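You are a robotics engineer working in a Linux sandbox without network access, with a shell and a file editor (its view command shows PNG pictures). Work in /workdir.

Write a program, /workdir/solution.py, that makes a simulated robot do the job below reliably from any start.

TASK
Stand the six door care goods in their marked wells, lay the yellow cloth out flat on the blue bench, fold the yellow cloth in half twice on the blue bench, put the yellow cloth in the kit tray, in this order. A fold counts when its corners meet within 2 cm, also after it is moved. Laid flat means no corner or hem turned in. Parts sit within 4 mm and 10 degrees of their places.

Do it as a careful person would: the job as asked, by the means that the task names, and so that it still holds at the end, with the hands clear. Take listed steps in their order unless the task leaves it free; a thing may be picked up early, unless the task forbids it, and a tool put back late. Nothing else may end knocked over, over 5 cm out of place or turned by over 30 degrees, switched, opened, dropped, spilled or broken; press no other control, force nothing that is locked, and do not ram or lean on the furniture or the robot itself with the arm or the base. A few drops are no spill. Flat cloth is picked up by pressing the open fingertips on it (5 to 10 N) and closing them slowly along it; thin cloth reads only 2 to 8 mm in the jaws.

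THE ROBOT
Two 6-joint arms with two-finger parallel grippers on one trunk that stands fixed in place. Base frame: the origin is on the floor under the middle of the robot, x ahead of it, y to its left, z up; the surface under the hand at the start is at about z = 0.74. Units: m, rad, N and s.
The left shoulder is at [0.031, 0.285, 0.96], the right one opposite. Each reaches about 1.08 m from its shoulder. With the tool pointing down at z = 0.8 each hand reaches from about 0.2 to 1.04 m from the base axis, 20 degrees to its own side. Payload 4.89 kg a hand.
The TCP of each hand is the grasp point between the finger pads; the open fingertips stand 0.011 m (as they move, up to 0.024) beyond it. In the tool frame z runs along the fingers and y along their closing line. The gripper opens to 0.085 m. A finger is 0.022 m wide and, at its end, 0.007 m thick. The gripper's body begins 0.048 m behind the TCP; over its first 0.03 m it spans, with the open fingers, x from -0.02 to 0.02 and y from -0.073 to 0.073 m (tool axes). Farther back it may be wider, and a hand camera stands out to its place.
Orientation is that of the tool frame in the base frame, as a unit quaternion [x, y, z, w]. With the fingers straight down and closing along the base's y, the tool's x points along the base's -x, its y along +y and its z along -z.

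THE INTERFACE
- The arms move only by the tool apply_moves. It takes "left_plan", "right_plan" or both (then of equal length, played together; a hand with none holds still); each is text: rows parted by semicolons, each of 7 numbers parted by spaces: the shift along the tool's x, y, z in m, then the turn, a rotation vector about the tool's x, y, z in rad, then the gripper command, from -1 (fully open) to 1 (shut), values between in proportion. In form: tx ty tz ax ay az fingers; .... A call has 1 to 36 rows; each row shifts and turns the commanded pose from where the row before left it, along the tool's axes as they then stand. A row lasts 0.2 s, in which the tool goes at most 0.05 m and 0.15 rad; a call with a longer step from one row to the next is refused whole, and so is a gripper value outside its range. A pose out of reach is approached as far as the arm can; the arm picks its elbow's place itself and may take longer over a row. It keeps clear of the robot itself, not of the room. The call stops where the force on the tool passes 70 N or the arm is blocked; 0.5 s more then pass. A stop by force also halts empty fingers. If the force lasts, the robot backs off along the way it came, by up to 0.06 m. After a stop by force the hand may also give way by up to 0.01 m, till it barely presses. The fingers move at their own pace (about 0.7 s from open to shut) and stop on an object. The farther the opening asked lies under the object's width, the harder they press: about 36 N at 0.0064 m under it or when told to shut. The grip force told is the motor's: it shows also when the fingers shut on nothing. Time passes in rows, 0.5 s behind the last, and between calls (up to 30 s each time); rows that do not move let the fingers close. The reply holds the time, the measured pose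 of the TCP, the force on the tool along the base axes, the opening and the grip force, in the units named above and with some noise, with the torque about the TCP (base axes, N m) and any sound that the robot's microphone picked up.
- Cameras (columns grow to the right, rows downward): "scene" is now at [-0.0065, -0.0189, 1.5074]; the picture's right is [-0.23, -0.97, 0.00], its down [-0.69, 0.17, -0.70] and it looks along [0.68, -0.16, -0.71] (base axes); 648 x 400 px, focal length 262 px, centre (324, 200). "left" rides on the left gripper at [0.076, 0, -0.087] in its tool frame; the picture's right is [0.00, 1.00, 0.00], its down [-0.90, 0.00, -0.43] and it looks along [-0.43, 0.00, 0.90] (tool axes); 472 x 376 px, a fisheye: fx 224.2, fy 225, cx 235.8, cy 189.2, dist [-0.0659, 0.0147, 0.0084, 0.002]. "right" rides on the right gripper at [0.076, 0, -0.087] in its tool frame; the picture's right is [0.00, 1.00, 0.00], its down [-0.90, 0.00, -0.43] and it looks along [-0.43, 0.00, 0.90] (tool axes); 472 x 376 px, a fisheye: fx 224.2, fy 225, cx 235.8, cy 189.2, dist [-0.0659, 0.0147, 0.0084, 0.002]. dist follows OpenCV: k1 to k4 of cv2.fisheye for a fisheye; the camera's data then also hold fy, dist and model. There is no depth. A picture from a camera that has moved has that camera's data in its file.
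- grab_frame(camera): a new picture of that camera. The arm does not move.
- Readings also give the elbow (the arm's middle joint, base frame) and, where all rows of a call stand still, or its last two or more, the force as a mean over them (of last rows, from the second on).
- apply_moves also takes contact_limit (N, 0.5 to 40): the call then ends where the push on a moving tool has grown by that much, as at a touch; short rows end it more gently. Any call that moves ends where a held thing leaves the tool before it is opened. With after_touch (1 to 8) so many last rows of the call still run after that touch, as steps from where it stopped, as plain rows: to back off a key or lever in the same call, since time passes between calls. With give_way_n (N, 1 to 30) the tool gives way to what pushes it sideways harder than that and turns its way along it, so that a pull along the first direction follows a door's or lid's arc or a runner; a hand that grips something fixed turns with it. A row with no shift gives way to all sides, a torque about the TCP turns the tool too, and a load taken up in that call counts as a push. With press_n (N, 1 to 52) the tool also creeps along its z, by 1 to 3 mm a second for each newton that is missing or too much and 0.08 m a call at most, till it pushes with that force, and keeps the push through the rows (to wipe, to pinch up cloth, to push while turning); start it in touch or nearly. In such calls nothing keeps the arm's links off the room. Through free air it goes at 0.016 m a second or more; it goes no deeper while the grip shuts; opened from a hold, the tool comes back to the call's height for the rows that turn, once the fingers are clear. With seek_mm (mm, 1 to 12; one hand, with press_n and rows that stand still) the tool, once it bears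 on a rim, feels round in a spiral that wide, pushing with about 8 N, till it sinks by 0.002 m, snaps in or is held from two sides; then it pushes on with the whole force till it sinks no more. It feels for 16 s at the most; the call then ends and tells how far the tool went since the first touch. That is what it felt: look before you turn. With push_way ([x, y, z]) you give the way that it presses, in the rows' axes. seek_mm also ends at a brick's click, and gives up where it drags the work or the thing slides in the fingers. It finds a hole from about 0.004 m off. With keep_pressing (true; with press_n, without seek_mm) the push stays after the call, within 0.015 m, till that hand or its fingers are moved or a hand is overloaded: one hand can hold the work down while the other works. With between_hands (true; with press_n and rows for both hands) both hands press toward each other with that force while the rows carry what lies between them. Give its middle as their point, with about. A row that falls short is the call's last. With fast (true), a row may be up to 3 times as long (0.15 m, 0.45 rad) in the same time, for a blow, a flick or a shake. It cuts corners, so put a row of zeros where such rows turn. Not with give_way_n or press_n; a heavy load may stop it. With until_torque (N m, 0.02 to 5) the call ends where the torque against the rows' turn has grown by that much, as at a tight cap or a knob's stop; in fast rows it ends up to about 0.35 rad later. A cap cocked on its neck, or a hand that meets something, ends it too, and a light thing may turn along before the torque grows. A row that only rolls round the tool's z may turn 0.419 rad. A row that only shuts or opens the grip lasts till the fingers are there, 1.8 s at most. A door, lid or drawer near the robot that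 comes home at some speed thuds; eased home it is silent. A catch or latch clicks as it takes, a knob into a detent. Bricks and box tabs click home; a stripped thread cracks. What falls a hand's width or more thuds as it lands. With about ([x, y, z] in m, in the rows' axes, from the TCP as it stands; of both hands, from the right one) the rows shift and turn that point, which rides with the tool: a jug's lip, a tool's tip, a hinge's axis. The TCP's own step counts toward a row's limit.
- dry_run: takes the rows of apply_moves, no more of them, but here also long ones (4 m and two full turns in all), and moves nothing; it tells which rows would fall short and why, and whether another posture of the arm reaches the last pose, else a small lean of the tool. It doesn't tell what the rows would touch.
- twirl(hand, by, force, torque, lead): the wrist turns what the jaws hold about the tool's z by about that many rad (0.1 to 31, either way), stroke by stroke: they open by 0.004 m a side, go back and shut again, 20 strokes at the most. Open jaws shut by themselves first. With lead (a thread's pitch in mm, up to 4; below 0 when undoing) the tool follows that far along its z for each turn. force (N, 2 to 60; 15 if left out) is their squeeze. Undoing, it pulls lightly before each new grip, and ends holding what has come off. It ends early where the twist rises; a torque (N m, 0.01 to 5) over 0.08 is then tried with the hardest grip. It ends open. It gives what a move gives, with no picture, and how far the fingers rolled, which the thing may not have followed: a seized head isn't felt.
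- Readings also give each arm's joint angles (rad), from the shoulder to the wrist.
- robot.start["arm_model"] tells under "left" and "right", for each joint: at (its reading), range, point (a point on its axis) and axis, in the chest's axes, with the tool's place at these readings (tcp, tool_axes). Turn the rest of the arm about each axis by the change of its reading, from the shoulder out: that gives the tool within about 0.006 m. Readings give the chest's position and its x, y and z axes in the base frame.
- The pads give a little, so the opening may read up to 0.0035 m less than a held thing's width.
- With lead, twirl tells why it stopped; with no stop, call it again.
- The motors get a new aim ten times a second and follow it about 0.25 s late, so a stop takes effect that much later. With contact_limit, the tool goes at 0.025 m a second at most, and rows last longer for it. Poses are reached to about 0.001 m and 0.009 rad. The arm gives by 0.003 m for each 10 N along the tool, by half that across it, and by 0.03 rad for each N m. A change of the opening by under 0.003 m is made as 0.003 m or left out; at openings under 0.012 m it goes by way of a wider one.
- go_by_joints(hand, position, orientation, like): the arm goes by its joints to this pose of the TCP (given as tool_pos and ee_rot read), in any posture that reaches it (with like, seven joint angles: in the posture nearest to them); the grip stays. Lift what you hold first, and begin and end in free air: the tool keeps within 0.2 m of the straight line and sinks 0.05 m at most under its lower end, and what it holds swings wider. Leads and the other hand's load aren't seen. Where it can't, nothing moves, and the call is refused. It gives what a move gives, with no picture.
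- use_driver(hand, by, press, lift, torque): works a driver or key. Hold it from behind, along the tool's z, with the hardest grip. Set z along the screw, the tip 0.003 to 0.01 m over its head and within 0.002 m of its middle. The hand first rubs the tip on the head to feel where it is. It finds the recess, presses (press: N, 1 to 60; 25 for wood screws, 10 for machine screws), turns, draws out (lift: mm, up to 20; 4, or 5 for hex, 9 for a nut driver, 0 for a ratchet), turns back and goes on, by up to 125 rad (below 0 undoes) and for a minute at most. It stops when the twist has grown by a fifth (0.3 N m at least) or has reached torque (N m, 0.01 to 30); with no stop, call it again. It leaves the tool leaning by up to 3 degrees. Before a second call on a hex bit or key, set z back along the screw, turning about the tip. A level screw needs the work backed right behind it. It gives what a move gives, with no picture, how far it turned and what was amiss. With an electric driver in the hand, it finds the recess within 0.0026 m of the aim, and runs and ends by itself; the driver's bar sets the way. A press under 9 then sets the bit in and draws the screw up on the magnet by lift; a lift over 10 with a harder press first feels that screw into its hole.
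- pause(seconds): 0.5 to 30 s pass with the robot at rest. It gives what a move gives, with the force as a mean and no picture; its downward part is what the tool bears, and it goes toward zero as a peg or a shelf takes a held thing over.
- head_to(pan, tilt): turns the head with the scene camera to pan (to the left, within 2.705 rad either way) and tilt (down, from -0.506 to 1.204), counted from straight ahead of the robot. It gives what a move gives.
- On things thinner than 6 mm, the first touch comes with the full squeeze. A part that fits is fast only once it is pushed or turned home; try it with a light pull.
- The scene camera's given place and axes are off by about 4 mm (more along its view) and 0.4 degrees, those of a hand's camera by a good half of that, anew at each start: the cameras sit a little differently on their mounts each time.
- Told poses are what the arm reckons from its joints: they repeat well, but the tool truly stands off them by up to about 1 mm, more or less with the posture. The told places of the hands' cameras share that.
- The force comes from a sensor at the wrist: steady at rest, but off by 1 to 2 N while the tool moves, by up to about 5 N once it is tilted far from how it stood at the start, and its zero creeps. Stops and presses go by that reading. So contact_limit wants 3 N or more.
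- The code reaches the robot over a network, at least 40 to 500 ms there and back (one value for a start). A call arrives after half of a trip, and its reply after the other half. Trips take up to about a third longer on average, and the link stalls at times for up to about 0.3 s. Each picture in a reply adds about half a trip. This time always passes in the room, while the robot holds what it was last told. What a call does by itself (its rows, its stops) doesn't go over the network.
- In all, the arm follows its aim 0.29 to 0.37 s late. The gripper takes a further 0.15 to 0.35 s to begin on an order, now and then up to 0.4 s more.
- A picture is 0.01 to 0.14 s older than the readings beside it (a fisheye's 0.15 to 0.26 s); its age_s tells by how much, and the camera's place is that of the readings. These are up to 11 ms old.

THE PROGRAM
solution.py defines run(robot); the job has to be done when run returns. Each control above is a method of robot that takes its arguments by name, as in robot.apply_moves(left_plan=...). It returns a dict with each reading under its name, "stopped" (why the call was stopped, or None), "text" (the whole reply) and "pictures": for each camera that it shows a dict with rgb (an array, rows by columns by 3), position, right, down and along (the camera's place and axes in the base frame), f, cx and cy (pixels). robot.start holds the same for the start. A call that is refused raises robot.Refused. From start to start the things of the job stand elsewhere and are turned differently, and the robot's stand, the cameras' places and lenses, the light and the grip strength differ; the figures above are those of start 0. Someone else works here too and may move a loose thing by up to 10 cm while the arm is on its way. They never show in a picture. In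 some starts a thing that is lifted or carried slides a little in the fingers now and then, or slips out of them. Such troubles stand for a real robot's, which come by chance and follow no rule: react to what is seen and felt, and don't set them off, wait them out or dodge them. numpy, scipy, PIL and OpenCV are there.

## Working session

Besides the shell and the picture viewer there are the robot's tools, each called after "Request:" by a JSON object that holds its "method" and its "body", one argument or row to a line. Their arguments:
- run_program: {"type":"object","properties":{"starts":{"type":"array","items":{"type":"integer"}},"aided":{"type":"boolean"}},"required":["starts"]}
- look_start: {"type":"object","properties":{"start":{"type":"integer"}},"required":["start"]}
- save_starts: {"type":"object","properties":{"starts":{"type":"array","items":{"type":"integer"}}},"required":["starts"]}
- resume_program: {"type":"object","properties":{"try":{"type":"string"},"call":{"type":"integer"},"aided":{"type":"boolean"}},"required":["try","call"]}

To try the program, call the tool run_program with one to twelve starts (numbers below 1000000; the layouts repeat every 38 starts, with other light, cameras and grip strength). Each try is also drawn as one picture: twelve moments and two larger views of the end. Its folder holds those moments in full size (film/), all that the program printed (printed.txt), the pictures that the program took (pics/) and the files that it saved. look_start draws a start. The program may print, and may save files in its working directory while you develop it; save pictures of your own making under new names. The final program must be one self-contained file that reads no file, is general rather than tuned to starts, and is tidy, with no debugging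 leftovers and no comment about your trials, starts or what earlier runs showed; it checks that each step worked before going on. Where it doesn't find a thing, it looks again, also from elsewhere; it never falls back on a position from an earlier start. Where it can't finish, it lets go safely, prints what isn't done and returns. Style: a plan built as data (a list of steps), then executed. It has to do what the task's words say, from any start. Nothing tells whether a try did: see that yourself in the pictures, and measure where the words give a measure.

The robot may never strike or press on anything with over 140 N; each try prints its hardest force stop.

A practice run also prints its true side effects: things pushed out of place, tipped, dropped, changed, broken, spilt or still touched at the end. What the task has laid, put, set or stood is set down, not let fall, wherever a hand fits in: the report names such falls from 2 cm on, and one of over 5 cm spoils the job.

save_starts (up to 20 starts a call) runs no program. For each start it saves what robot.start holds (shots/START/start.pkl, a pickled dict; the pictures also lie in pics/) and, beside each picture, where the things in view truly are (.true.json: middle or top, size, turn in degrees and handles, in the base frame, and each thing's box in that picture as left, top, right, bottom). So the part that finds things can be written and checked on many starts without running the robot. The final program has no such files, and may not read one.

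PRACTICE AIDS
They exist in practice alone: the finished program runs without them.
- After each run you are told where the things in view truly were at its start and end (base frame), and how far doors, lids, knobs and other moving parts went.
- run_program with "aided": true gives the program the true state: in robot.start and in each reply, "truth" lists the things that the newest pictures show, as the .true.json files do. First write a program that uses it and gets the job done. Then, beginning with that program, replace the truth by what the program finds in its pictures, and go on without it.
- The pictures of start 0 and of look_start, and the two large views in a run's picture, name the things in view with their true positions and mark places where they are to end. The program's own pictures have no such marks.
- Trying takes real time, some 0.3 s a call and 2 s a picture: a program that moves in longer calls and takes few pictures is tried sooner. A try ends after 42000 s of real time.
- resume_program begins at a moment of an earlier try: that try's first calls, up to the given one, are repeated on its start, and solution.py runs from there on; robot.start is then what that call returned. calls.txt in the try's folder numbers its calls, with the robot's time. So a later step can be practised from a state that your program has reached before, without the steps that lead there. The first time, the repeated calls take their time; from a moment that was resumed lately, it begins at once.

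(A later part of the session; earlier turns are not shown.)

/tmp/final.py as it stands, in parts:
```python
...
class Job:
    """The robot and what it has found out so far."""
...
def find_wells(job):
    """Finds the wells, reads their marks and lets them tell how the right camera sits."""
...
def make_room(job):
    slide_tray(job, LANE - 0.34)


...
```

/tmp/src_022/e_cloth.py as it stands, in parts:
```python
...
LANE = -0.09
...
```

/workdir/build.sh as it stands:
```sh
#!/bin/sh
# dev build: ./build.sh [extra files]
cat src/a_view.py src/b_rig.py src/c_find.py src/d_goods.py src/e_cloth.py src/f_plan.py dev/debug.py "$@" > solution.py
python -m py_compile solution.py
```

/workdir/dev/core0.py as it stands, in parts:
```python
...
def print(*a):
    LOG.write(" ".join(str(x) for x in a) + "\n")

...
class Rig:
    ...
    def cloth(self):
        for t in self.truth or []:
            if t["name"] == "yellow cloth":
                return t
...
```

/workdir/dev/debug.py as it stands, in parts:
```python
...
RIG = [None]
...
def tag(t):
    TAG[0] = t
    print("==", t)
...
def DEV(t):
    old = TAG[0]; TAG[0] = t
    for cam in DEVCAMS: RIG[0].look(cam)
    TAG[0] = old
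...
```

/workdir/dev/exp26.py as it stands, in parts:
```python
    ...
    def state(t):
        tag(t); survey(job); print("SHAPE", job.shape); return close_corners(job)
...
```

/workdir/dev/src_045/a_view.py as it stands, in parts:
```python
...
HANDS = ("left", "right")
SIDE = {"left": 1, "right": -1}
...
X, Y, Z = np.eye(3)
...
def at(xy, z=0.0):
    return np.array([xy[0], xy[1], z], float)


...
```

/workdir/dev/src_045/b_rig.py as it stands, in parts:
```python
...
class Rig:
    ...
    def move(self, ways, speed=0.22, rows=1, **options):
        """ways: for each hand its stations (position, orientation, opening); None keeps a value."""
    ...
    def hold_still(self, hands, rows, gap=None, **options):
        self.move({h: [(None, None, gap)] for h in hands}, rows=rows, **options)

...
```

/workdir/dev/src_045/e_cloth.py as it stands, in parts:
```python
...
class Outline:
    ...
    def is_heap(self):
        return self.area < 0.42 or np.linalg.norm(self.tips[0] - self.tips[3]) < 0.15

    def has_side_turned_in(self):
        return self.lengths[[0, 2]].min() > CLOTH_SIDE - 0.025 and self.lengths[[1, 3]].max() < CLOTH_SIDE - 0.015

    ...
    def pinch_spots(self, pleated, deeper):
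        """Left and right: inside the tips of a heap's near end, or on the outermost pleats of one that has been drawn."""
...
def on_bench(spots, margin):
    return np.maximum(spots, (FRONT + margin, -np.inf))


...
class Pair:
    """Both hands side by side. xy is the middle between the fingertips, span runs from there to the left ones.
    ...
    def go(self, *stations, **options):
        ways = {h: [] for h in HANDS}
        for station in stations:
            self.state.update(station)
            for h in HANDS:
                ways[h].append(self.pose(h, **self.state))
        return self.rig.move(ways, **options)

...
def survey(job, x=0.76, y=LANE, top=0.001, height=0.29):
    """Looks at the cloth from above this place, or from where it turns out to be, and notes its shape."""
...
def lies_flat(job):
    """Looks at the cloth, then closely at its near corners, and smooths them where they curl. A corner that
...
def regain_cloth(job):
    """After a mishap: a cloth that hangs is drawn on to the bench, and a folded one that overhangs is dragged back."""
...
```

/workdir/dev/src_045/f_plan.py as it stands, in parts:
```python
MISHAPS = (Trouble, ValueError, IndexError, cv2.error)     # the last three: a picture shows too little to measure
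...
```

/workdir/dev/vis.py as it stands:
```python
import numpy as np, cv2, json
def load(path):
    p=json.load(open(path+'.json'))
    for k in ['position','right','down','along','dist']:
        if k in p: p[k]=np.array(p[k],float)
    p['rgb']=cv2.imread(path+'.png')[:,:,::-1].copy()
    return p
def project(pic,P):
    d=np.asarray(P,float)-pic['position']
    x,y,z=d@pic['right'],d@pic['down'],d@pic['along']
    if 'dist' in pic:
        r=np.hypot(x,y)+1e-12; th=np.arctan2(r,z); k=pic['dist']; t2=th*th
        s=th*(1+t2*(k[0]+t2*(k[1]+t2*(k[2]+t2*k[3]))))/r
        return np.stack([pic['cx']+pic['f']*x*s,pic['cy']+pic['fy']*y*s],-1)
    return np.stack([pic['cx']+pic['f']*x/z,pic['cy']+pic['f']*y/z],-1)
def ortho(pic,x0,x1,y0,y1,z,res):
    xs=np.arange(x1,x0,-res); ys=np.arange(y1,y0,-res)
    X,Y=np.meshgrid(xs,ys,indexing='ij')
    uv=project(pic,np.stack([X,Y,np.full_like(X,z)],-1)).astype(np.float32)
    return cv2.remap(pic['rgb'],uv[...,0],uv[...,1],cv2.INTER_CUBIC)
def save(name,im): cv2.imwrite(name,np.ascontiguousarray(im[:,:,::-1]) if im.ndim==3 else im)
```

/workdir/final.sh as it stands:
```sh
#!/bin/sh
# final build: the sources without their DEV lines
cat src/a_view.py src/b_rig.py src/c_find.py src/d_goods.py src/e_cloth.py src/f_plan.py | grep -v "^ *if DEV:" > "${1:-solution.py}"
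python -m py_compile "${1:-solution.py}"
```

View /workdir/pics/m.png

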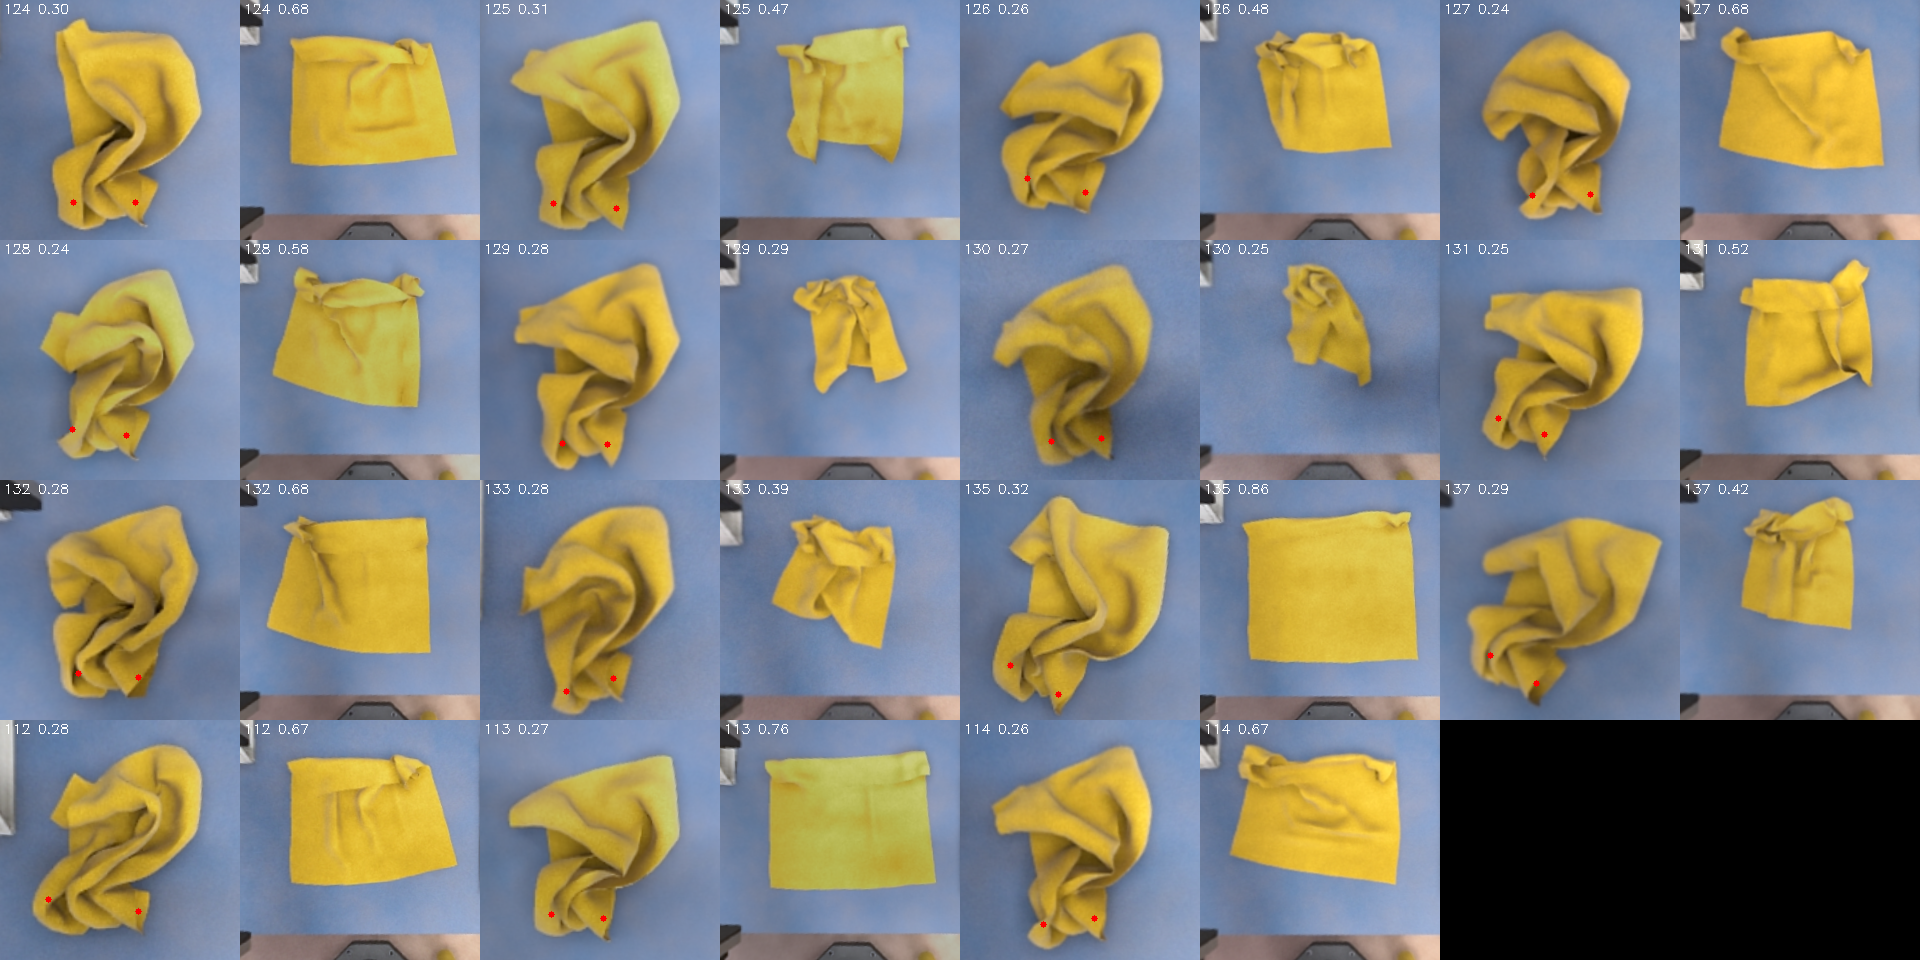

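```bash
cd /workdir; cat dev/exp25.py | head -60; cat dev/strip.py; cat dev/ld.py; python - <<'E'
import json,glob
for s in (2,4,5,6,8,10,12,13,18,21,23,26,27,28):
    f=glob.glob(f'/workdir/shots/{s}/pics/*scene*.true.json')[0]
    t=json.load(open(f))
    t=t if isinstance(t,list) else t.get('things',t)
    for c in t:
        if c['name']=='yellow cloth': print(s,c['centre'],c['own_corners'])
E
```

```text
def flap_look(robot):
    job = Job(robot); rig = job.rig
    job.tray = Tray.__new__(Tray); job.tray.middle, job.tray.turn = np.array([0.795, -0.43]), 0.0
    tag("flap"); survey(job); ends, lack = close_corners(job)
    c = [t for t in TRUTH[0] if t["name"] == "yellow cloth"][0]; print(c)
    for hand, k in (("right", 3), ("right", 2), ("left", 0), ("left", 1)):
        other = "left" if hand == "right" else "right"
        rig.move({other: [(np.array([0.6, LANE + SIDE[other] * 0.36, 0.98]),)]})
        p = at(job.cloth.corners[k], BENCH + 0.06)
        rig.rise(hand, 0.9)
        tag(f"c{k}")
        for yaw in (-np.pi / 2 * SIDE[hand], 0):
            rig.move({hand: [(p + 0.03 * Z, upright(yaw), OPEN), (p,)]}); rig.look(hand)
        rig.rise(hand, 0.95)


def wall_test(robot):
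    job = Job(robot); rig = job.rig
    tag("wells"); find_wells(job); tag("goods"); find_goods(job)
    rnd = np.random.default_rng(int(abs(job.feet[TIN]).sum() * 1e6))
    walls = [((-0.03, -0.106), Y), ((-0.03, 0.106), -Y), ((-0.128, 0.0), X), ((0.062, 0.0), -X)]
    done = 0
    while job.waiting and done < 3:
        job.attempt = 0
        job.good = good = min(job.waiting, key=lambda g: np.linalg.norm(np.diff([job.feet[g][:2], *job.way_from(job.feet[g])], axis=0), axis=1).sum())
        step = Step("good", stand_next_good, regain_good, 8)
        if good is TIN or (done == 2 and good is not BOTTLE and BOTTLE in job.waiting):
            perform(job, step); continue
        done += 1
        (x, y), inward = walls[rnd.integers(4)]; along = at(across(inward)) * rnd.choice([-1, 1])
        wall = job.tray.point(x, y, Tray.FLOOR); spot = wall + (good.radius + 0.022) * inward - 0.035 * along
        yaw = 0.0 if abs(inward[1]) else np.pi / 2
        print("WALLTEST", good.name, wall, inward, along)
        try:
            tag("ref"); job.before = look_into_tray(job); tag("setup")
            if job.hand_for(job.feet[good]) == "left":
                take(job, "left"); leave_at_gate(job)
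            take(job, "right")
            bring(job, [*job.way_from(job.feet[good]), spot[:2]], upright(np.pi / 2 - yaw))
            lower(job, spot - 0.008 * Z); release(job)
            push = spot + (good.height - 0.01 + tip_reach(0)) * Z
            rig.move({"right": [(at(push - 0.032 * along, TRAVEL), upright(yaw), 0.0), (push - 0.032 * along,)]})
            rig.move({"right": [(push + 0.006 * along,)]}, speed=0.03)
            rig.rise("right", 0.9); rig.robot.pause(seconds=2); rig.look("right")
            c = np.array(KNOWN[good.name]["centre"]); off = (c - wall) @ inward
            print("TOPPLED", KNOWN[good.name])
            if off < 0.1:
                p = at(c + (good.radius + 0.022) * inward, Tray.FLOOR + good.radius - 0.003 + tip_reach(0))
                rig.move({"right": [(at(p, 0.9),), (p + 0.03 * Z,)]})
                if rig.move({"right": [(p,)]}, speed=0.025, contact_limit=5):
                    rig.move({"right": [(p - (off + 0.022 - good.radius - 0.0078) * inward,)]}, speed=0.02)
                    rig.robot.pause(seconds=1)
                    rig.move({"right": [(rig.aim["right"][0] + 0.003 * inward,)]}, speed=0.02)
                rig.rise("right", 0.9); rig.look("right")
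            print("BYWALL", (np.array(KNOWN[good.name]["centre"]) - wall) @ inward - good.radius, KNOWN[good.name])
        except Trouble as e:
            print("SETUP TROUBLE", e)
        for job.attempt in range(1, 6):
import sys,glob,pickle; sys.path.insert(0,'/workdir/dev')
from vis import *
# strip.py run starts tags scale
run=sys.argv[1]; starts=sys.argv[2].split(','); tags=sys.argv[3].split(','); res=float(sys.argv[4]); per=int(sys.argv[5]) if len(sys.argv)>5 else 1
rows=[]
for s in starts:
    row=[]
    for tag in tags:
        fs=sorted(glob.glob(f'/workdir/runs/{run}_start{s}/d*_{tag}_*.pkl'))
        n=len(np.arange(0.98,0.56,-res)); im=np.zeros((n,len(np.arange(0.13,-0.29,-res)),3),np.uint8)
        if fs:
            p=pickle.load(open(fs[-1],'rb')); im=ortho(p,0.56,0.98,-0.29,0.13,0.742,res)
            for t in p['truth'] or []:
                if t['name']=='yellow cloth':
                    for i,c in enumerate(t['own_corners']): cv2.circle(im,(int((0.13-c[1])/res),int((0.98-c[0])/res)),2,[(255,0,0),(0,160,0),(0,0,255),(0,0,0)][i],-1)
                    cv2.putText(im,f"{s} {tag} {t['lies_open']}",(2,12),0,0.45,(255,255,255),1)
        row.append(im)
    rows.append(np.hstack(row))
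while len(rows)%per: rows.append(rows[0]*0)
save('/workdir/pics/m.png',np.vstack([np.hstack(rows[i:i+per]) for i in range(0,len(rows),per)]))
import sys,glob,pickle,os,numpy as np
sys.path.insert(0,'/workdir/dev')
from vis import ortho,save
np.set_printoptions(precision=4,suppress=True,linewidth=220)
def source(*names):
    ns={'DEV':None}; exec(''.join(open(f'/workdir/src/{n}.py').read() for n in names),ns); return ns
def pics(pat): return [dict(pickle.load(open(f,'rb')),file=f.split('runs/')[1]) for f in sorted(glob.glob('/workdir/runs/'+pat))]
def starts(run): return sorted(int(d.split('start')[-1]) for d in glob.glob(f'/workdir/runs/{run}_start*'))
def things(p): return {t['name']:t for t in p['truth'] or [] if 'centre' in t}
2 [0.795, -0.069, 0.755] [[0.709, -0.049, 0.741], [0.695, -0.117, 0.749], [0.876, -0.064, 0.741], [0.849, 0.038, 0.748]]
4 [0.811, -0.033, 0.755] [[0.724, 0.029, 0.741], [0.707, -0.053, 0.749], [0.887, -0.078, 0.741], [0.89, 0.059, 0.741]]
5 [0.799, -0.073, 0.757] [[0.697, -0.037, 0.741], [0.706, -0.121, 0.749], [0.876, -0.061, 0.741], [0.825, 0.031, 0.741]]
6 [0.776, -0.054, 0.757] [[0.72, 0.011, 0.741], [0.675, -0.03, 0.755], [0.845, -0.099, 0.741], [0.847, 0.01, 0.741]]
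8 [0.853, -0.085, 0.758] [[0.762, -0.021, 0.748], [0.752, -0.105, 0.745], [0.945, -0.111, 0.741], [0.87, -0.01, 0.745]]
10 [0.808, -0.048, 0.755] [[0.723, 0.003, 0.741], [0.705, -0.078, 0.751], [0.885, -0.07, 0.741], [0.923, 0.024, 0.741]]
12 [0.838, -0.074, 0.755] [[0.781, -0.032, 0.741], [0.746, -0.087, 0.75], [0.926, -0.108, 0.741], [0.862, 0.012, 0.741]]
13 [0.832, -0.074, 0.758] [[0.752, -0.033, 0.741], [0.743, -0.12, 0.75], [0.918, -0.076, 0.741], [0.824, -0.001, 0.741]]
18 [0.794, 0.05, 0.758] [[0.728, 0.094, 0.741], [0.699, 0.028, 0.746], [0.874, 0.035, 0.744], [0.797, 0.111, 0.758]]
21 [0.898, -0.076, 0.756] [[0.82, 0.005, 0.741], [0.789, -0.06, 0.75], [0.973, -0.118, 0.741], [0.972, -0.004, 0.747]]
23 [0.798, 0.031, 0.756] [[0.751, 0.09, 0.741], [0.694, 0.043, 0.753], [0.879, -0.04, 0.741], [0.837, 0.101, 0.748]]
26 [0.83, -0.054, 0.758] [[0.74, -0.022, 0.741], [0.745, -0.104, 0.75], [0.924, -0.054, 0.741], [0.831, 0.033, 0.742]]
27 [0.847, -0.071, 0.757] [[0.784, 0.017, 0.741], [0.748, -0.043, 0.748], [0.925, -0.131, 0.742], [0.91, -0.011, 0.741]]
28 [0.886, -0.021, 0.756] [[0.802, 0.039, 0.741], [0.791, -0.041, 0.749], [0.985, -0.041, 0.741], [0.892, 0.061, 0.741]]
```

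```bash
cd /workdir; cat > dev/exp30.py <<'E'


def pull_apart(job):
    above = np.clip(job.cloth.middle + [-0.04, 0.04], (0.62, -0.3), (0.82, 0.0))
    spots = survey(job, *above, top=0.012, height=0.24).pinch_spots(job.pleated, -0.004)
    pair = Pair(job.rig, *on_bench(spots, 0.03), splay=(0.35, 0.35))
    span = np.maximum(pair.state["span"], (-np.inf, 0.02))
    pair.go(dict(span=span + 0.07 * Y[:2]), dict(span=span), dict(height=0.04))
    pair.go(dict(height=0.01), speed=0.1)
    rig = job.rig
    rig.hold_still(HANDS, 6, press_n=4)
    DEV("gpress")
    x = max(0.63, pair.state["xy"][0] - 0.1)
    goals = [np.array([x, LANE + s * 0.125]) for s in (1, -1)]
    rig.move({h: [(rig.aim[h][0] + at(goal - pair.state["xy"] - SIDE[h] * pair.state["span"]),)] for h, goal in zip(HANDS, goals)}, speed=0.06, press_n=4)
    pair.go(dict(xy=(x, LANE), span=0.125 * Y[:2], height=0.08))
    job.pleated = True


def cloth_test(robot):
    job = Job(robot)
    tag("wells"); find_wells(job); make_room(job)
    job.attempt = 0
    pulls = 0
    for k in range(7):
        try:
            tag(f"s{k}")
            if lies_flat(job):
                print("FLAT after", k); break
            job.redraws += job.shape == "flat"
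            tag(f"g{k}")
            if job.cloth.is_heap() and pulls < 2:
                pulls += 1; act = pull_apart
            else:
                act = open_heap if job.cloth.is_heap() else draw_by_side if job.cloth.has_side_turned_in() else draw_out
            print("ACT", act.__name__)
            act(job)
        except MISHAPS as e:
            print("TROUBLE", e); job.attempt += 1
            with suppress(*MISHAPS):
                regain_cloth(job)


def run(robot):
    try:
        cloth_test(robot); print("END t", RIG[0].now["t"])
    except Exception:
        print(traceback.format_exc())
E
./build.sh dev/exp30.py
```

```text
(no output)
```

Request:
{"method": "run_program", "body": {
  "starts": [2,4,5,6,8,10,12,13,18,21,26,27],
  "aided": true
}}

```text
start 2: the program ran to its end; ended at 150 s after 87 calls; force stops 0; side effects: none; picture: runs/046_start2/film.png
truly, at the start (base frame, m): white wax stick middle [0.797, 0.242, 0.767], turned -97.0 degrees; beige wax stick middle [0.739, 0.277, 0.767], turned 25.0 degrees; red wax stick middle [0.671, 0.471, 0.767], turned -143.0 degrees; brown wax stick middle [0.745, 0.168, 0.767], turned -6.0 degrees; door oil bottle middle [0.844, 0.196, 0.78], turned -95.0 degrees; green wax tin middle [0.771, 0.427, 0.757], turned 77.0 degrees; yellow cloth middle [0.795, -0.069, 0.755], its own corners [[0.709, -0.049, 0.741], [0.695, -0.117, 0.749], [0.876, -0.064, 0.741], [0.849, 0.038, 0.748]], 32% lying open; blue bench top [0.84, -0.08, 0.74], turned -90.0 degrees; kit tray top [0.762, -0.33, 0.746], turned -90.0 degrees; kit tray middle [0.795, -0.33, 0.755], turned -90.0 degrees
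truly, at the end (base frame, m): white wax stick middle [0.797, 0.242, 0.767], turned -97.0 degrees; beige wax stick middle [0.739, 0.277, 0.767], turned 25.0 degrees; brown wax stick middle [0.745, 0.168, 0.767], turned -6.0 degrees; door oil bottle middle [0.844, 0.196, 0.78], turned -95.0 degrees; yellow cloth middle [0.761, -0.092, 0.741], its own corners [[0.908, 0.049, 0.756], [0.894, -0.241, 0.756], [0.611, -0.237, 0.741], [0.621, 0.054, 0.741]], 96% lying open; blue bench top [0.84, -0.08, 0.74], turned -90.0 degrees; kit tray top [0.762, -0.43, 0.746], turned -90.0 degrees; kit tray middle [0.795, -0.43, 0.755], turned -90.0 degrees

start 4: the program ran to its end; ended at 280 s after 130 calls; force stops 0; side effects: none; picture: runs/046_start4/film.png
truly, at the start (base frame, m): white wax stick middle [0.82, 0.347, 0.767], turned -83.0 degrees; beige wax stick middle [0.751, 0.383, 0.767], turned -8.0 degrees; red wax stick middle [0.736, 0.305, 0.767], turned -149.0 degrees; brown wax stick middle [0.804, 0.265, 0.767], turned -114.0 degrees; door oil bottle middle [0.752, 0.456, 0.78], turned 20.0 degrees; green wax tin middle [0.677, 0.27, 0.757], turned 14.0 degrees; yellow cloth middle [0.811, -0.033, 0.755], its own corners [[0.724, 0.029, 0.741], [0.707, -0.053, 0.749], [0.887, -0.078, 0.741], [0.89, 0.059, 0.741]], 36% lying open; blue bench top [0.84, -0.08, 0.74], turned -90.0 degrees; kit tray top [0.762, -0.33, 0.746], turned -90.0 degrees; care kit leaflet middle [0.954, 0.301, 0.873], turned -91.0 degrees; kit tray middle [0.795, -0.33, 0.755], turned -90.0 degrees
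truly, at the end (base frame, m): white wax stick middle [0.82, 0.347, 0.767], turned -83.0 degrees; beige wax stick middle [0.751, 0.383, 0.767], turned -8.0 degrees; red wax stick middle [0.736, 0.305, 0.767], turned -149.0 degrees; brown wax stick middle [0.804, 0.265, 0.767], turned -114.0 degrees; green wax tin middle [0.677, 0.27, 0.757], turned 14.0 degrees; yellow cloth middle [0.753, -0.084, 0.741], its own corners [[0.902, 0.055, 0.748], [0.895, -0.237, 0.741], [0.598, -0.227, 0.741], [0.612, 0.069, 0.741]], 100% lying open; blue bench top [0.84, -0.08, 0.74], turned -90.0 degrees; kit tray top [0.761, -0.43, 0.746], turned -90.0 degrees; kit tray middle [0.794, -0.43, 0.755], turned -90.0 degrees; care kit leaflet middle [0.954, 0.301, 0.873], turned -91.0 degrees

start 5: the program ran to its end; ended at 319 s after 175 calls; force stops 0; side effects: none; picture: runs/046_start5/film.png
truly, at the start (base frame, m): white wax stick middle [0.793, 0.209, 0.767], turned -104.0 degrees; beige wax stick middle [0.789, 0.348, 0.767], turned -106.0 degrees; red wax stick middle [0.678, 0.265, 0.767], turned 48.0 degrees; brown wax stick middle [0.823, 0.45, 0.767], turned -98.0 degrees; door oil bottle middle [0.838, 0.254, 0.78], turned 2.0 degrees; green wax tin middle [0.717, 0.356, 0.757], turned -126.0 degrees; yellow cloth middle [0.799, -0.073, 0.757], its own corners [[0.697, -0.037, 0.741], [0.706, -0.121, 0.749], [0.876, -0.061, 0.741], [0.825, 0.031, 0.741]], 30% lying open; blue bench top [0.84, -0.08, 0.74], turned -90.0 degrees; kit tray top [0.762, -0.33, 0.746], turned -90.0 degrees; kit tray middle [0.795, -0.33, 0.755], turned -90.0 degrees
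truly, at the end (base frame, m): white wax stick middle [0.793, 0.209, 0.767], turned -104.0 degrees; beige wax stick middle [0.789, 0.348, 0.767], turned -106.0 degrees; red wax stick middle [0.678, 0.265, 0.767], turned 48.0 degrees; door oil bottle middle [0.838, 0.254, 0.78], turned 2.0 degrees; green wax tin middle [0.717, 0.356, 0.757], turned -126.0 degrees; yellow cloth middle [0.749, -0.092, 0.741], its own corners [[0.897, 0.057, 0.745], [0.899, -0.238, 0.744], [0.604, -0.238, 0.744], [0.601, 0.054, 0.742]], 100% lying open; blue bench top [0.84, -0.08, 0.74], turned -90.0 degrees; kit tray top [0.761, -0.43, 0.746], turned -90.0 degrees; kit tray middle [0.794, -0.43, 0.755], turned -90.0 degrees; care kit leaflet middle [0.986, 0.307, 0.873], turned -88.0 degrees

start 6: the program ran to its end; ended at 315 s after 153 calls; force stops 0; side effects: none; picture: runs/046_start6/film.png
truly, at the start (base frame, m): white wax stick middle [0.641, 0.253, 0.767], turned -125.0 degrees; beige wax stick middle [0.845, 0.302, 0.767], turned 173.0 degrees; red wax stick middle [0.698, 0.157, 0.767], turned -52.0 degrees; brown wax stick middle [0.732, 0.301, 0.767], turned 48.0 degrees; door oil bottle middle [0.84, 0.136, 0.78], turned -47.0 degrees; green wax tin middle [0.806, 0.383, 0.757], turned -6.0 degrees; yellow cloth middle [0.776, -0.054, 0.757], its own corners [[0.72, 0.011, 0.741], [0.675, -0.03, 0.755], [0.845, -0.099, 0.741], [0.847, 0.01, 0.741]], 30% lying open; blue bench top [0.84, -0.08, 0.74], turned -90.0 degrees; kit tray top [0.762, -0.33, 0.746], turned -90.0 degrees; kit tray middle [0.795, -0.33, 0.755], turned -90.0 degrees; care kit leaflet middle [0.987, 0.295, 0.873], turned -89.0 degrees
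truly, at the end (base frame, m): white wax stick middle [0.641, 0.253, 0.767], turned -125.0 degrees; beige wax stick middle [0.845, 0.302, 0.767], turned 173.0 degrees; red wax stick middle [0.698, 0.157, 0.767], turned -52.0 degrees; brown wax stick middle [0.732, 0.301, 0.767], turned 48.0 degrees; door oil bottle middle [0.84, 0.136, 0.78], turned -47.0 degrees; green wax tin middle [0.806, 0.383, 0.757], turned -6.0 degrees; yellow cloth middle [0.743, -0.086, 0.741], its own corners [[0.601, 0.059, 0.741], [0.596, -0.231, 0.741], [0.891, -0.237, 0.741], [0.893, 0.056, 0.741]], 99% lying open; blue bench top [0.84, -0.08, 0.74], turned -90.0 degrees; kit tray top [0.761, -0.429, 0.746], turned -90.0 degrees; kit tray middle [0.794, -0.429, 0.755], turned -90.0 degrees

start 8: the program ran to its end; ended at 193 s after 110 calls; force stops 0; side effects: none; picture: runs/046_start8/film.png
truly, at the start (base frame, m): white wax stick middle [0.834, 0.462, 0.767], turned 29.0 degrees; beige wax stick middle [0.702, 0.337, 0.767], turned -79.0 degrees; red wax stick middle [0.672, 0.289, 0.767], turned 105.0 degrees; brown wax stick middle [0.823, 0.19, 0.767], turned 12.0 degrees; door oil bottle middle [0.8, 0.385, 0.78], turned -54.0 degrees; green wax tin middle [0.725, 0.161, 0.757], turned -67.0 degrees; yellow cloth middle [0.853, -0.085, 0.758], its own corners [[0.762, -0.021, 0.748], [0.752, -0.105, 0.745], [0.945, -0.111, 0.741], [0.87, -0.01, 0.745]], 30% lying open; blue bench top [0.84, -0.08, 0.74], turned -90.0 degrees; kit tray top [0.762, -0.33, 0.746], turned -90.0 degrees; care kit leaflet middle [0.985, 0.295, 0.873], turned -92.0 degrees; kit tray middle [0.795, -0.33, 0.755], turned -90.0 degrees
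truly, at the end (base frame, m): white wax stick middle [0.834, 0.462, 0.767], turned 29.0 degrees; beige wax stick middle [0.702, 0.337, 0.767], turned -79.0 degrees; red wax stick middle [0.672, 0.289, 0.767], turned 105.0 degrees; brown wax stick middle [0.823, 0.19, 0.767], turned 12.0 degrees; door oil bottle middle [0.8, 0.385, 0.78], turned -54.0 degrees; green wax tin middle [0.725, 0.161, 0.757], turned -67.0 degrees; yellow cloth middle [0.852, -0.085, 0.755], its own corners [[0.783, -0.06, 0.741], [0.748, -0.093, 0.75], [0.945, -0.111, 0.741], [0.87, -0.01, 0.745]], 30% lying open; blue bench top [0.84, -0.08, 0.74], turned -90.0 degrees; kit tray top [0.761, -0.43, 0.746], turned -90.0 degrees; care kit leaflet middle [0.985, 0.295, 0.873], turned -92.0 degrees

start 10: the program ran to its end; ended at 135 s after 86 calls; force stops 0; side effects: none; picture: runs/046_start10/film.png
truly, at the start (base frame, m): white wax stick middle [0.806, 0.315, 0.767], turned 145.0 degrees; beige wax stick middle [0.769, 0.24, 0.767], turned -91.0 degrees; red wax stick middle [0.794, 0.16, 0.767], turned -28.0 degrees; brown wax stick middle [0.762, 0.352, 0.767], turned 165.0 degrees; door oil bottle middle [0.703, 0.177, 0.78], turned -31.0 degrees; green wax tin middle [0.731, 0.41, 0.757], turned 13.0 degrees; yellow cloth middle [0.808, -0.048, 0.755], its own corners [[0.723, 0.003, 0.741], [0.705, -0.078, 0.751], [0.885, -0.07, 0.741], [0.923, 0.024, 0.741]], 31% lying open; blue bench top [0.84, -0.08, 0.74], turned -90.0 degrees; kit tray top [0.762, -0.33, 0.746], turned -90.0 degrees; kit tray middle [0.795, -0.33, 0.755], turned -90.0 degrees; care kit leaflet middle [0.987, 0.3, 0.873], turned -90.0 degrees
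truly, at the end (base frame, m): white wax stick middle [0.806, 0.315, 0.767], turned 145.0 degrees; beige wax stick middle [0.769, 0.24, 0.767], turned -91.0 degrees; red wax stick middle [0.794, 0.16, 0.767], turned -28.0 degrees; brown wax stick middle [0.762, 0.352, 0.767], turned 165.0 degrees; door oil bottle middle [0.703, 0.177, 0.78], turned -31.0 degrees; green wax tin middle [0.731, 0.41, 0.757], turned 13.0 degrees; yellow cloth middle [0.755, -0.088, 0.741], its own corners [[0.908, 0.049, 0.748], [0.898, -0.241, 0.741], [0.601, -0.232, 0.741], [0.616, 0.06, 0.741]], 99% lying open; blue bench top [0.84, -0.08, 0.74], turned -90.0 degrees; kit tray top [0.762, -0.43, 0.746], turned -90.0 degrees; kit tray middle [0.795, -0.43, 0.755], turned -90.0 degrees

start 12: the program ran to its end; ended at 138 s after 74 calls; force stops 0; side effects: none; picture: runs/046_start12/film.png
truly, at the start (base frame, m): white wax stick middle [0.758, 0.427, 0.767], turned -10.0 degrees; beige wax stick middle [0.708, 0.171, 0.767], turned 99.0 degrees; red wax stick middle [0.846, 0.144, 0.767], turned -57.0 degrees; brown wax stick middle [0.829, 0.437, 0.767], turned -154.0 degrees; door oil bottle middle [0.848, 0.195, 0.78], turned -13.0 degrees; green wax tin middle [0.711, 0.279, 0.757], turned -48.0 degrees; yellow cloth middle [0.838, -0.074, 0.755], its own corners [[0.781, -0.032, 0.741], [0.746, -0.087, 0.75], [0.926, -0.108, 0.741], [0.862, 0.012, 0.741]], 27% lying open; blue bench top [0.84, -0.08, 0.74], turned -90.0 degrees; kit tray top [0.762, -0.33, 0.746], turned -90.0 degrees; kit tray middle [0.795, -0.33, 0.755], turned -90.0 degrees
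truly, at the end (base frame, m): beige wax stick middle [0.708, 0.171, 0.767], turned 99.0 degrees; red wax stick middle [0.846, 0.144, 0.767], turned -57.0 degrees; brown wax stick middle [0.829, 0.437, 0.767], turned -154.0 degrees; door oil bottle middle [0.848, 0.195, 0.78], turned -13.0 degrees; green wax tin middle [0.711, 0.279, 0.757], turned -48.0 degrees; yellow cloth middle [0.768, -0.077, 0.741], its own corners [[0.936, 0.039, 0.741], [0.891, -0.24, 0.741], [0.6, -0.203, 0.741], [0.648, 0.084, 0.741]], 97% lying open; blue bench top [0.84, -0.08, 0.74], turned -90.0 degrees; kit tray top [0.76, -0.429, 0.746], turned -90.0 degrees; kit tray middle [0.793, -0.429, 0.755], turned -90.0 degrees; care kit leaflet middle [0.987, 0.3, 0.873], turned -90.0 degrees

start 13: the program ran to its end; ended at 184 s after 112 calls; force stops 0; side effects: none; picture: runs/046_start13/film.png
truly, at the start (base frame, m): white wax stick middle [0.761, 0.402, 0.767], turned 139.0 degrees; beige wax stick middle [0.81, 0.428, 0.767], turned 87.0 degrees; red wax stick middle [0.682, 0.432, 0.767], turned 37.0 degrees; brown wax stick middle [0.777, 0.187, 0.767], turned -73.0 degrees; door oil bottle middle [0.68, 0.171, 0.78], turned -125.0 degrees; green wax tin middle [0.81, 0.283, 0.757], turned -81.0 degrees; yellow cloth middle [0.832, -0.074, 0.758], its own corners [[0.752, -0.033, 0.741], [0.743, -0.12, 0.75], [0.918, -0.076, 0.741], [0.824, -0.001, 0.741]], 26% lying open; blue bench top [0.84, -0.08, 0.74], turned -90.0 degrees; kit tray top [0.762, -0.33, 0.746], turned -90.0 degrees; kit tray middle [0.795, -0.33, 0.755], turned -90.0 degrees
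truly, at the end (base frame, m): white wax stick middle [0.761, 0.402, 0.767], turned 139.0 degrees; beige wax stick middle [0.81, 0.428, 0.767], turned 87.0 degrees; brown wax stick middle [0.777, 0.187, 0.767], turned -73.0 degrees; door oil bottle middle [0.68, 0.171, 0.78], turned -125.0 degrees; green wax tin middle [0.81, 0.283, 0.757], turned -81.0 degrees; yellow cloth middle [0.747, -0.091, 0.741], its own corners [[0.6, 0.053, 0.741], [0.602, -0.238, 0.741], [0.899, -0.237, 0.741], [0.893, 0.056, 0.741]], 99% lying open; blue bench top [0.84, -0.08, 0.74], turned -90.0 degrees; kit tray top [0.76, -0.43, 0.746], turned -90.0 degrees; kit tray middle [0.793, -0.43, 0.755], turned -90.0 degrees

start 18: the program ran to its end; ended at 147 s after 86 calls; force stops 0; side effects: none; picture: runs/046_start18/film.png
truly, at the start (base frame, m): white wax stick middle [0.704, 0.334, 0.767], turned -31.0 degrees; beige wax stick middle [0.745, 0.456, 0.767], turned 87.0 degrees; red wax stick middle [0.684, 0.542, 0.767], turned 178.0 degrees; brown wax stick middle [0.825, 0.472, 0.767], turned -79.0 degrees; door oil bottle middle [0.724, 0.177, 0.78], turned 125.0 degrees; green wax tin middle [0.668, 0.418, 0.757], turned 25.0 degrees; yellow cloth middle [0.794, 0.05, 0.758], its own corners [[0.728, 0.094, 0.741], [0.699, 0.028, 0.746], [0.874, 0.035, 0.744], [0.797, 0.111, 0.758]], 29% lying open; blue bench top [0.84, 0.02, 0.74], turned -90.0 degrees; kit tray top [0.762, -0.23, 0.746], turned -90.0 degrees; care kit leaflet middle [0.989, 0.392, 0.873], turned -89.0 degrees; kit tray middle [0.795, -0.23, 0.755], turned -90.0 degrees
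truly, at the end (base frame, m): white wax stick middle [0.704, 0.334, 0.767], turned -31.0 degrees; door oil bottle middle [0.722, 0.174, 0.78], turned 124.0 degrees; yellow cloth middle [0.758, -0.098, 0.741], its own corners [[0.897, -0.248, 0.749], [0.606, -0.233, 0.741], [0.616, 0.055, 0.746], [0.912, 0.039, 0.741]], 99% lying open; blue bench top [0.84, 0.02, 0.74], turned -90.0 degrees; kit tray top [0.761, -0.429, 0.746], turned -90.0 degrees; kit tray middle [0.794, -0.428, 0.755], turned -90.0 degrees

start 21: the program ran to its end; ended at 189 s after 110 calls; force stops 0; side effects: none; picture: runs/046_start21/film.png
truly, at the start (base frame, m): white wax stick middle [0.797, 0.252, 0.767], turned -62.0 degrees; beige wax stick middle [0.763, 0.301, 0.767], turned 130.0 degrees; red wax stick middle [0.709, 0.142, 0.767], turned 124.0 degrees; brown wax stick middle [0.818, 0.4, 0.767], turned -175.0 degrees; door oil bottle middle [0.663, 0.226, 0.78], turned 128.0 degrees; green wax tin middle [0.833, 0.324, 0.757], turned 124.0 degrees; yellow cloth middle [0.898, -0.076, 0.756], its own corners [[0.82, 0.005, 0.741], [0.789, -0.06, 0.75], [0.973, -0.118, 0.741], [0.972, -0.004, 0.747]], 32% lying open; blue bench top [0.84, -0.08, 0.74], turned -90.0 degrees; kit tray top [0.762, -0.33, 0.746], turned -90.0 degrees; kit tray middle [0.795, -0.33, 0.755], turned -90.0 degrees
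truly, at the end (base frame, m): white wax stick middle [0.797, 0.252, 0.767], turned -62.0 degrees; beige wax stick middle [0.763, 0.301, 0.767], turned 130.0 degrees; red wax stick middle [0.709, 0.142, 0.767], turned 124.0 degrees; brown wax stick middle [0.818, 0.4, 0.767], turned -175.0 degrees; door oil bottle middle [0.663, 0.226, 0.78], turned 128.0 degrees; green wax tin middle [0.833, 0.324, 0.757], turned 124.0 degrees; yellow cloth middle [0.752, -0.089, 0.741], its own corners [[0.608, 0.052, 0.741], [0.614, -0.226, 0.76], [0.9, -0.237, 0.741], [0.901, 0.057, 0.741]], 98% lying open; blue bench top [0.84, -0.08, 0.74], turned -90.0 degrees; kit tray top [0.761, -0.43, 0.746], turned -90.0 degrees; kit tray middle [0.794, -0.43, 0.755], turned -90.0 degrees

start 26: the program ran to its end; ended at 205 s after 113 calls; force stops 0; side effects: none; picture: runs/046_start26/film.png
truly, at the start (base frame, m): white wax stick middle [0.715, 0.133, 0.767], turned -125.0 degrees; beige wax stick middle [0.646, 0.179, 0.767], turned -145.0 degrees; red wax stick middle [0.713, 0.319, 0.767], turned 104.0 degrees; brown wax stick middle [0.687, 0.452, 0.767], turned -77.0 degrees; door oil bottle middle [0.806, 0.299, 0.78], turned -128.0 degrees; green wax tin middle [0.655, 0.384, 0.757], turned -114.0 degrees; yellow cloth middle [0.83, -0.054, 0.758], its own corners [[0.74, -0.022, 0.741], [0.745, -0.104, 0.75], [0.924, -0.054, 0.741], [0.831, 0.033, 0.742]], 25% lying open; blue bench top [0.84, -0.08, 0.74], turned -90.0 degrees; kit tray top [0.762, -0.33, 0.746], turned -90.0 degrees; kit tray middle [0.795, -0.33, 0.755], turned -90.0 degrees
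truly, at the end (base frame, m): white wax stick middle [0.715, 0.133, 0.767], turned -125.0 degrees; beige wax stick middle [0.646, 0.179, 0.767], turned -145.0 degrees; red wax stick middle [0.713, 0.319, 0.767], turned 104.0 degrees; door oil bottle middle [0.806, 0.299, 0.78], turned -128.0 degrees; green wax tin middle [0.655, 0.384, 0.757], turned -114.0 degrees; yellow cloth middle [0.75, -0.086, 0.741], its own corners [[0.604, 0.063, 0.741], [0.605, -0.23, 0.741], [0.9, -0.236, 0.741], [0.899, 0.056, 0.742]], 100% lying open; blue bench top [0.84, -0.08, 0.74], turned -90.0 degrees; kit tray top [0.76, -0.429, 0.746], turned -90.0 degrees; kit tray middle [0.793, -0.429, 0.755], turned -90.0 degrees

start 27: the program ran to its end; ended at 191 s after 112 calls; force stops 0; side effects: none; picture: runs/046_start27/film.png
truly, at the start (base frame, m): white wax stick middle [0.811, 0.25, 0.767], turned -149.0 degrees; beige wax stick middle [0.669, 0.294, 0.767], turned -56.0 degrees; red wax stick middle [0.661, 0.146, 0.767], turned -128.0 degrees; brown wax stick middle [0.736, 0.448, 0.767], turned -40.0 degrees; door oil bottle middle [0.822, 0.178, 0.78], turned 3.0 degrees; green wax tin middle [0.727, 0.149, 0.757], turned -30.0 degrees; yellow cloth middle [0.847, -0.071, 0.757], its own corners [[0.784, 0.017, 0.741], [0.748, -0.043, 0.748], [0.925, -0.131, 0.742], [0.91, -0.011, 0.741]], 30% lying open; blue bench top [0.84, -0.08, 0.74], turned -90.0 degrees; kit tray top [0.762, -0.33, 0.746], turned -90.0 degrees; care kit leaflet middle [0.985, 0.299, 0.873], turned -91.0 degrees; kit tray middle [0.795, -0.33, 0.755], turned -90.0 degrees
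truly, at the end (base frame, m): white wax stick middle [0.811, 0.25, 0.767], turned -149.0 degrees; beige wax stick middle [0.669, 0.294, 0.767], turned -56.0 degrees; red wax stick middle [0.661, 0.146, 0.767], turned -128.0 degrees; door oil bottle middle [0.822, 0.178, 0.78], turned 3.0 degrees; green wax tin middle [0.727, 0.149, 0.757], turned -30.0 degrees; yellow cloth middle [0.751, -0.084, 0.741], its own corners [[0.605, 0.068, 0.742], [0.604, -0.225, 0.741], [0.898, -0.237, 0.742], [0.901, 0.056, 0.741]], 99% lying open; blue bench top [0.84, -0.08, 0.74], turned -90.0 degrees; kit tray top [0.761, -0.43, 0.746], turned -90.0 degrees; kit tray middle [0.794, -0.43, 0.755], turned -90.0 degrees
```

```bash
cd /workdir; export OMP_NUM_THREADS=1; for s in 2 4 5 6 8 10 12 13 18 21 26 27; do echo "$s: $(grep -E '^(ACT|TROUBLE|FLAT|a corner|Not)' runs/046_start$s/log.txt | cut -c1-90 | tr '\n' '|')"; done; python dev/strip.py 046 2,4,5,6,8,10,12,13,18,21,26,27 s1,s2,s3,s4 0.0019 2
```

```text
2: ACT pull_apart|ACT pull_apart|ACT draw_out|FLAT after 3|
4: ACT pull_apart|ACT pull_apart|ACT open_heap|ACT draw_out|ACT draw_out|FLAT after 5|
5: ACT pull_apart|ACT pull_apart|ACT draw_out|TROUBLE a hand has missed the cloth or a layer of it|ACT draw_out|ACT open_heap|ACT draw_out|ACT draw_out|
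6: ACT pull_apart|ACT pull_apart|ACT open_heap|ACT open_heap|ACT draw_out|ACT draw_out|FLAT after 6|
8: ACT pull_apart|ACT pull_apart|TROUBLE a hand fell short of its aim|ACT open_heap|TROUBLE a hand fell short of its aim|ACT open_heap|TROUBLE a hand fell short of its aim|ACT open_heap|TROUBLE a hand fell short of its aim|ACT open_heap|TROUBLE a hand fell short of its aim|ACT open_heap|TROUBLE a hand fell short of its aim|
10: ACT pull_apart|ACT pull_apart|ACT draw_out|FLAT after 3|
12: ACT pull_apart|ACT draw_out|FLAT after 2|
13: ACT pull_apart|ACT pull_apart|ACT draw_out|ACT draw_out|FLAT after 4|
18: ACT pull_apart|ACT pull_apart|ACT draw_out|FLAT after 3|
21: ACT pull_apart|ACT pull_apart|ACT draw_out|ACT draw_out|FLAT after 4|
26: ACT pull_apart|ACT pull_apart|ACT draw_out|ACT draw_out|FLAT after 4|
27: ACT pull_apart|ACT pull_apart|ACT draw_out|ACT draw_out|FLAT after 4|
```

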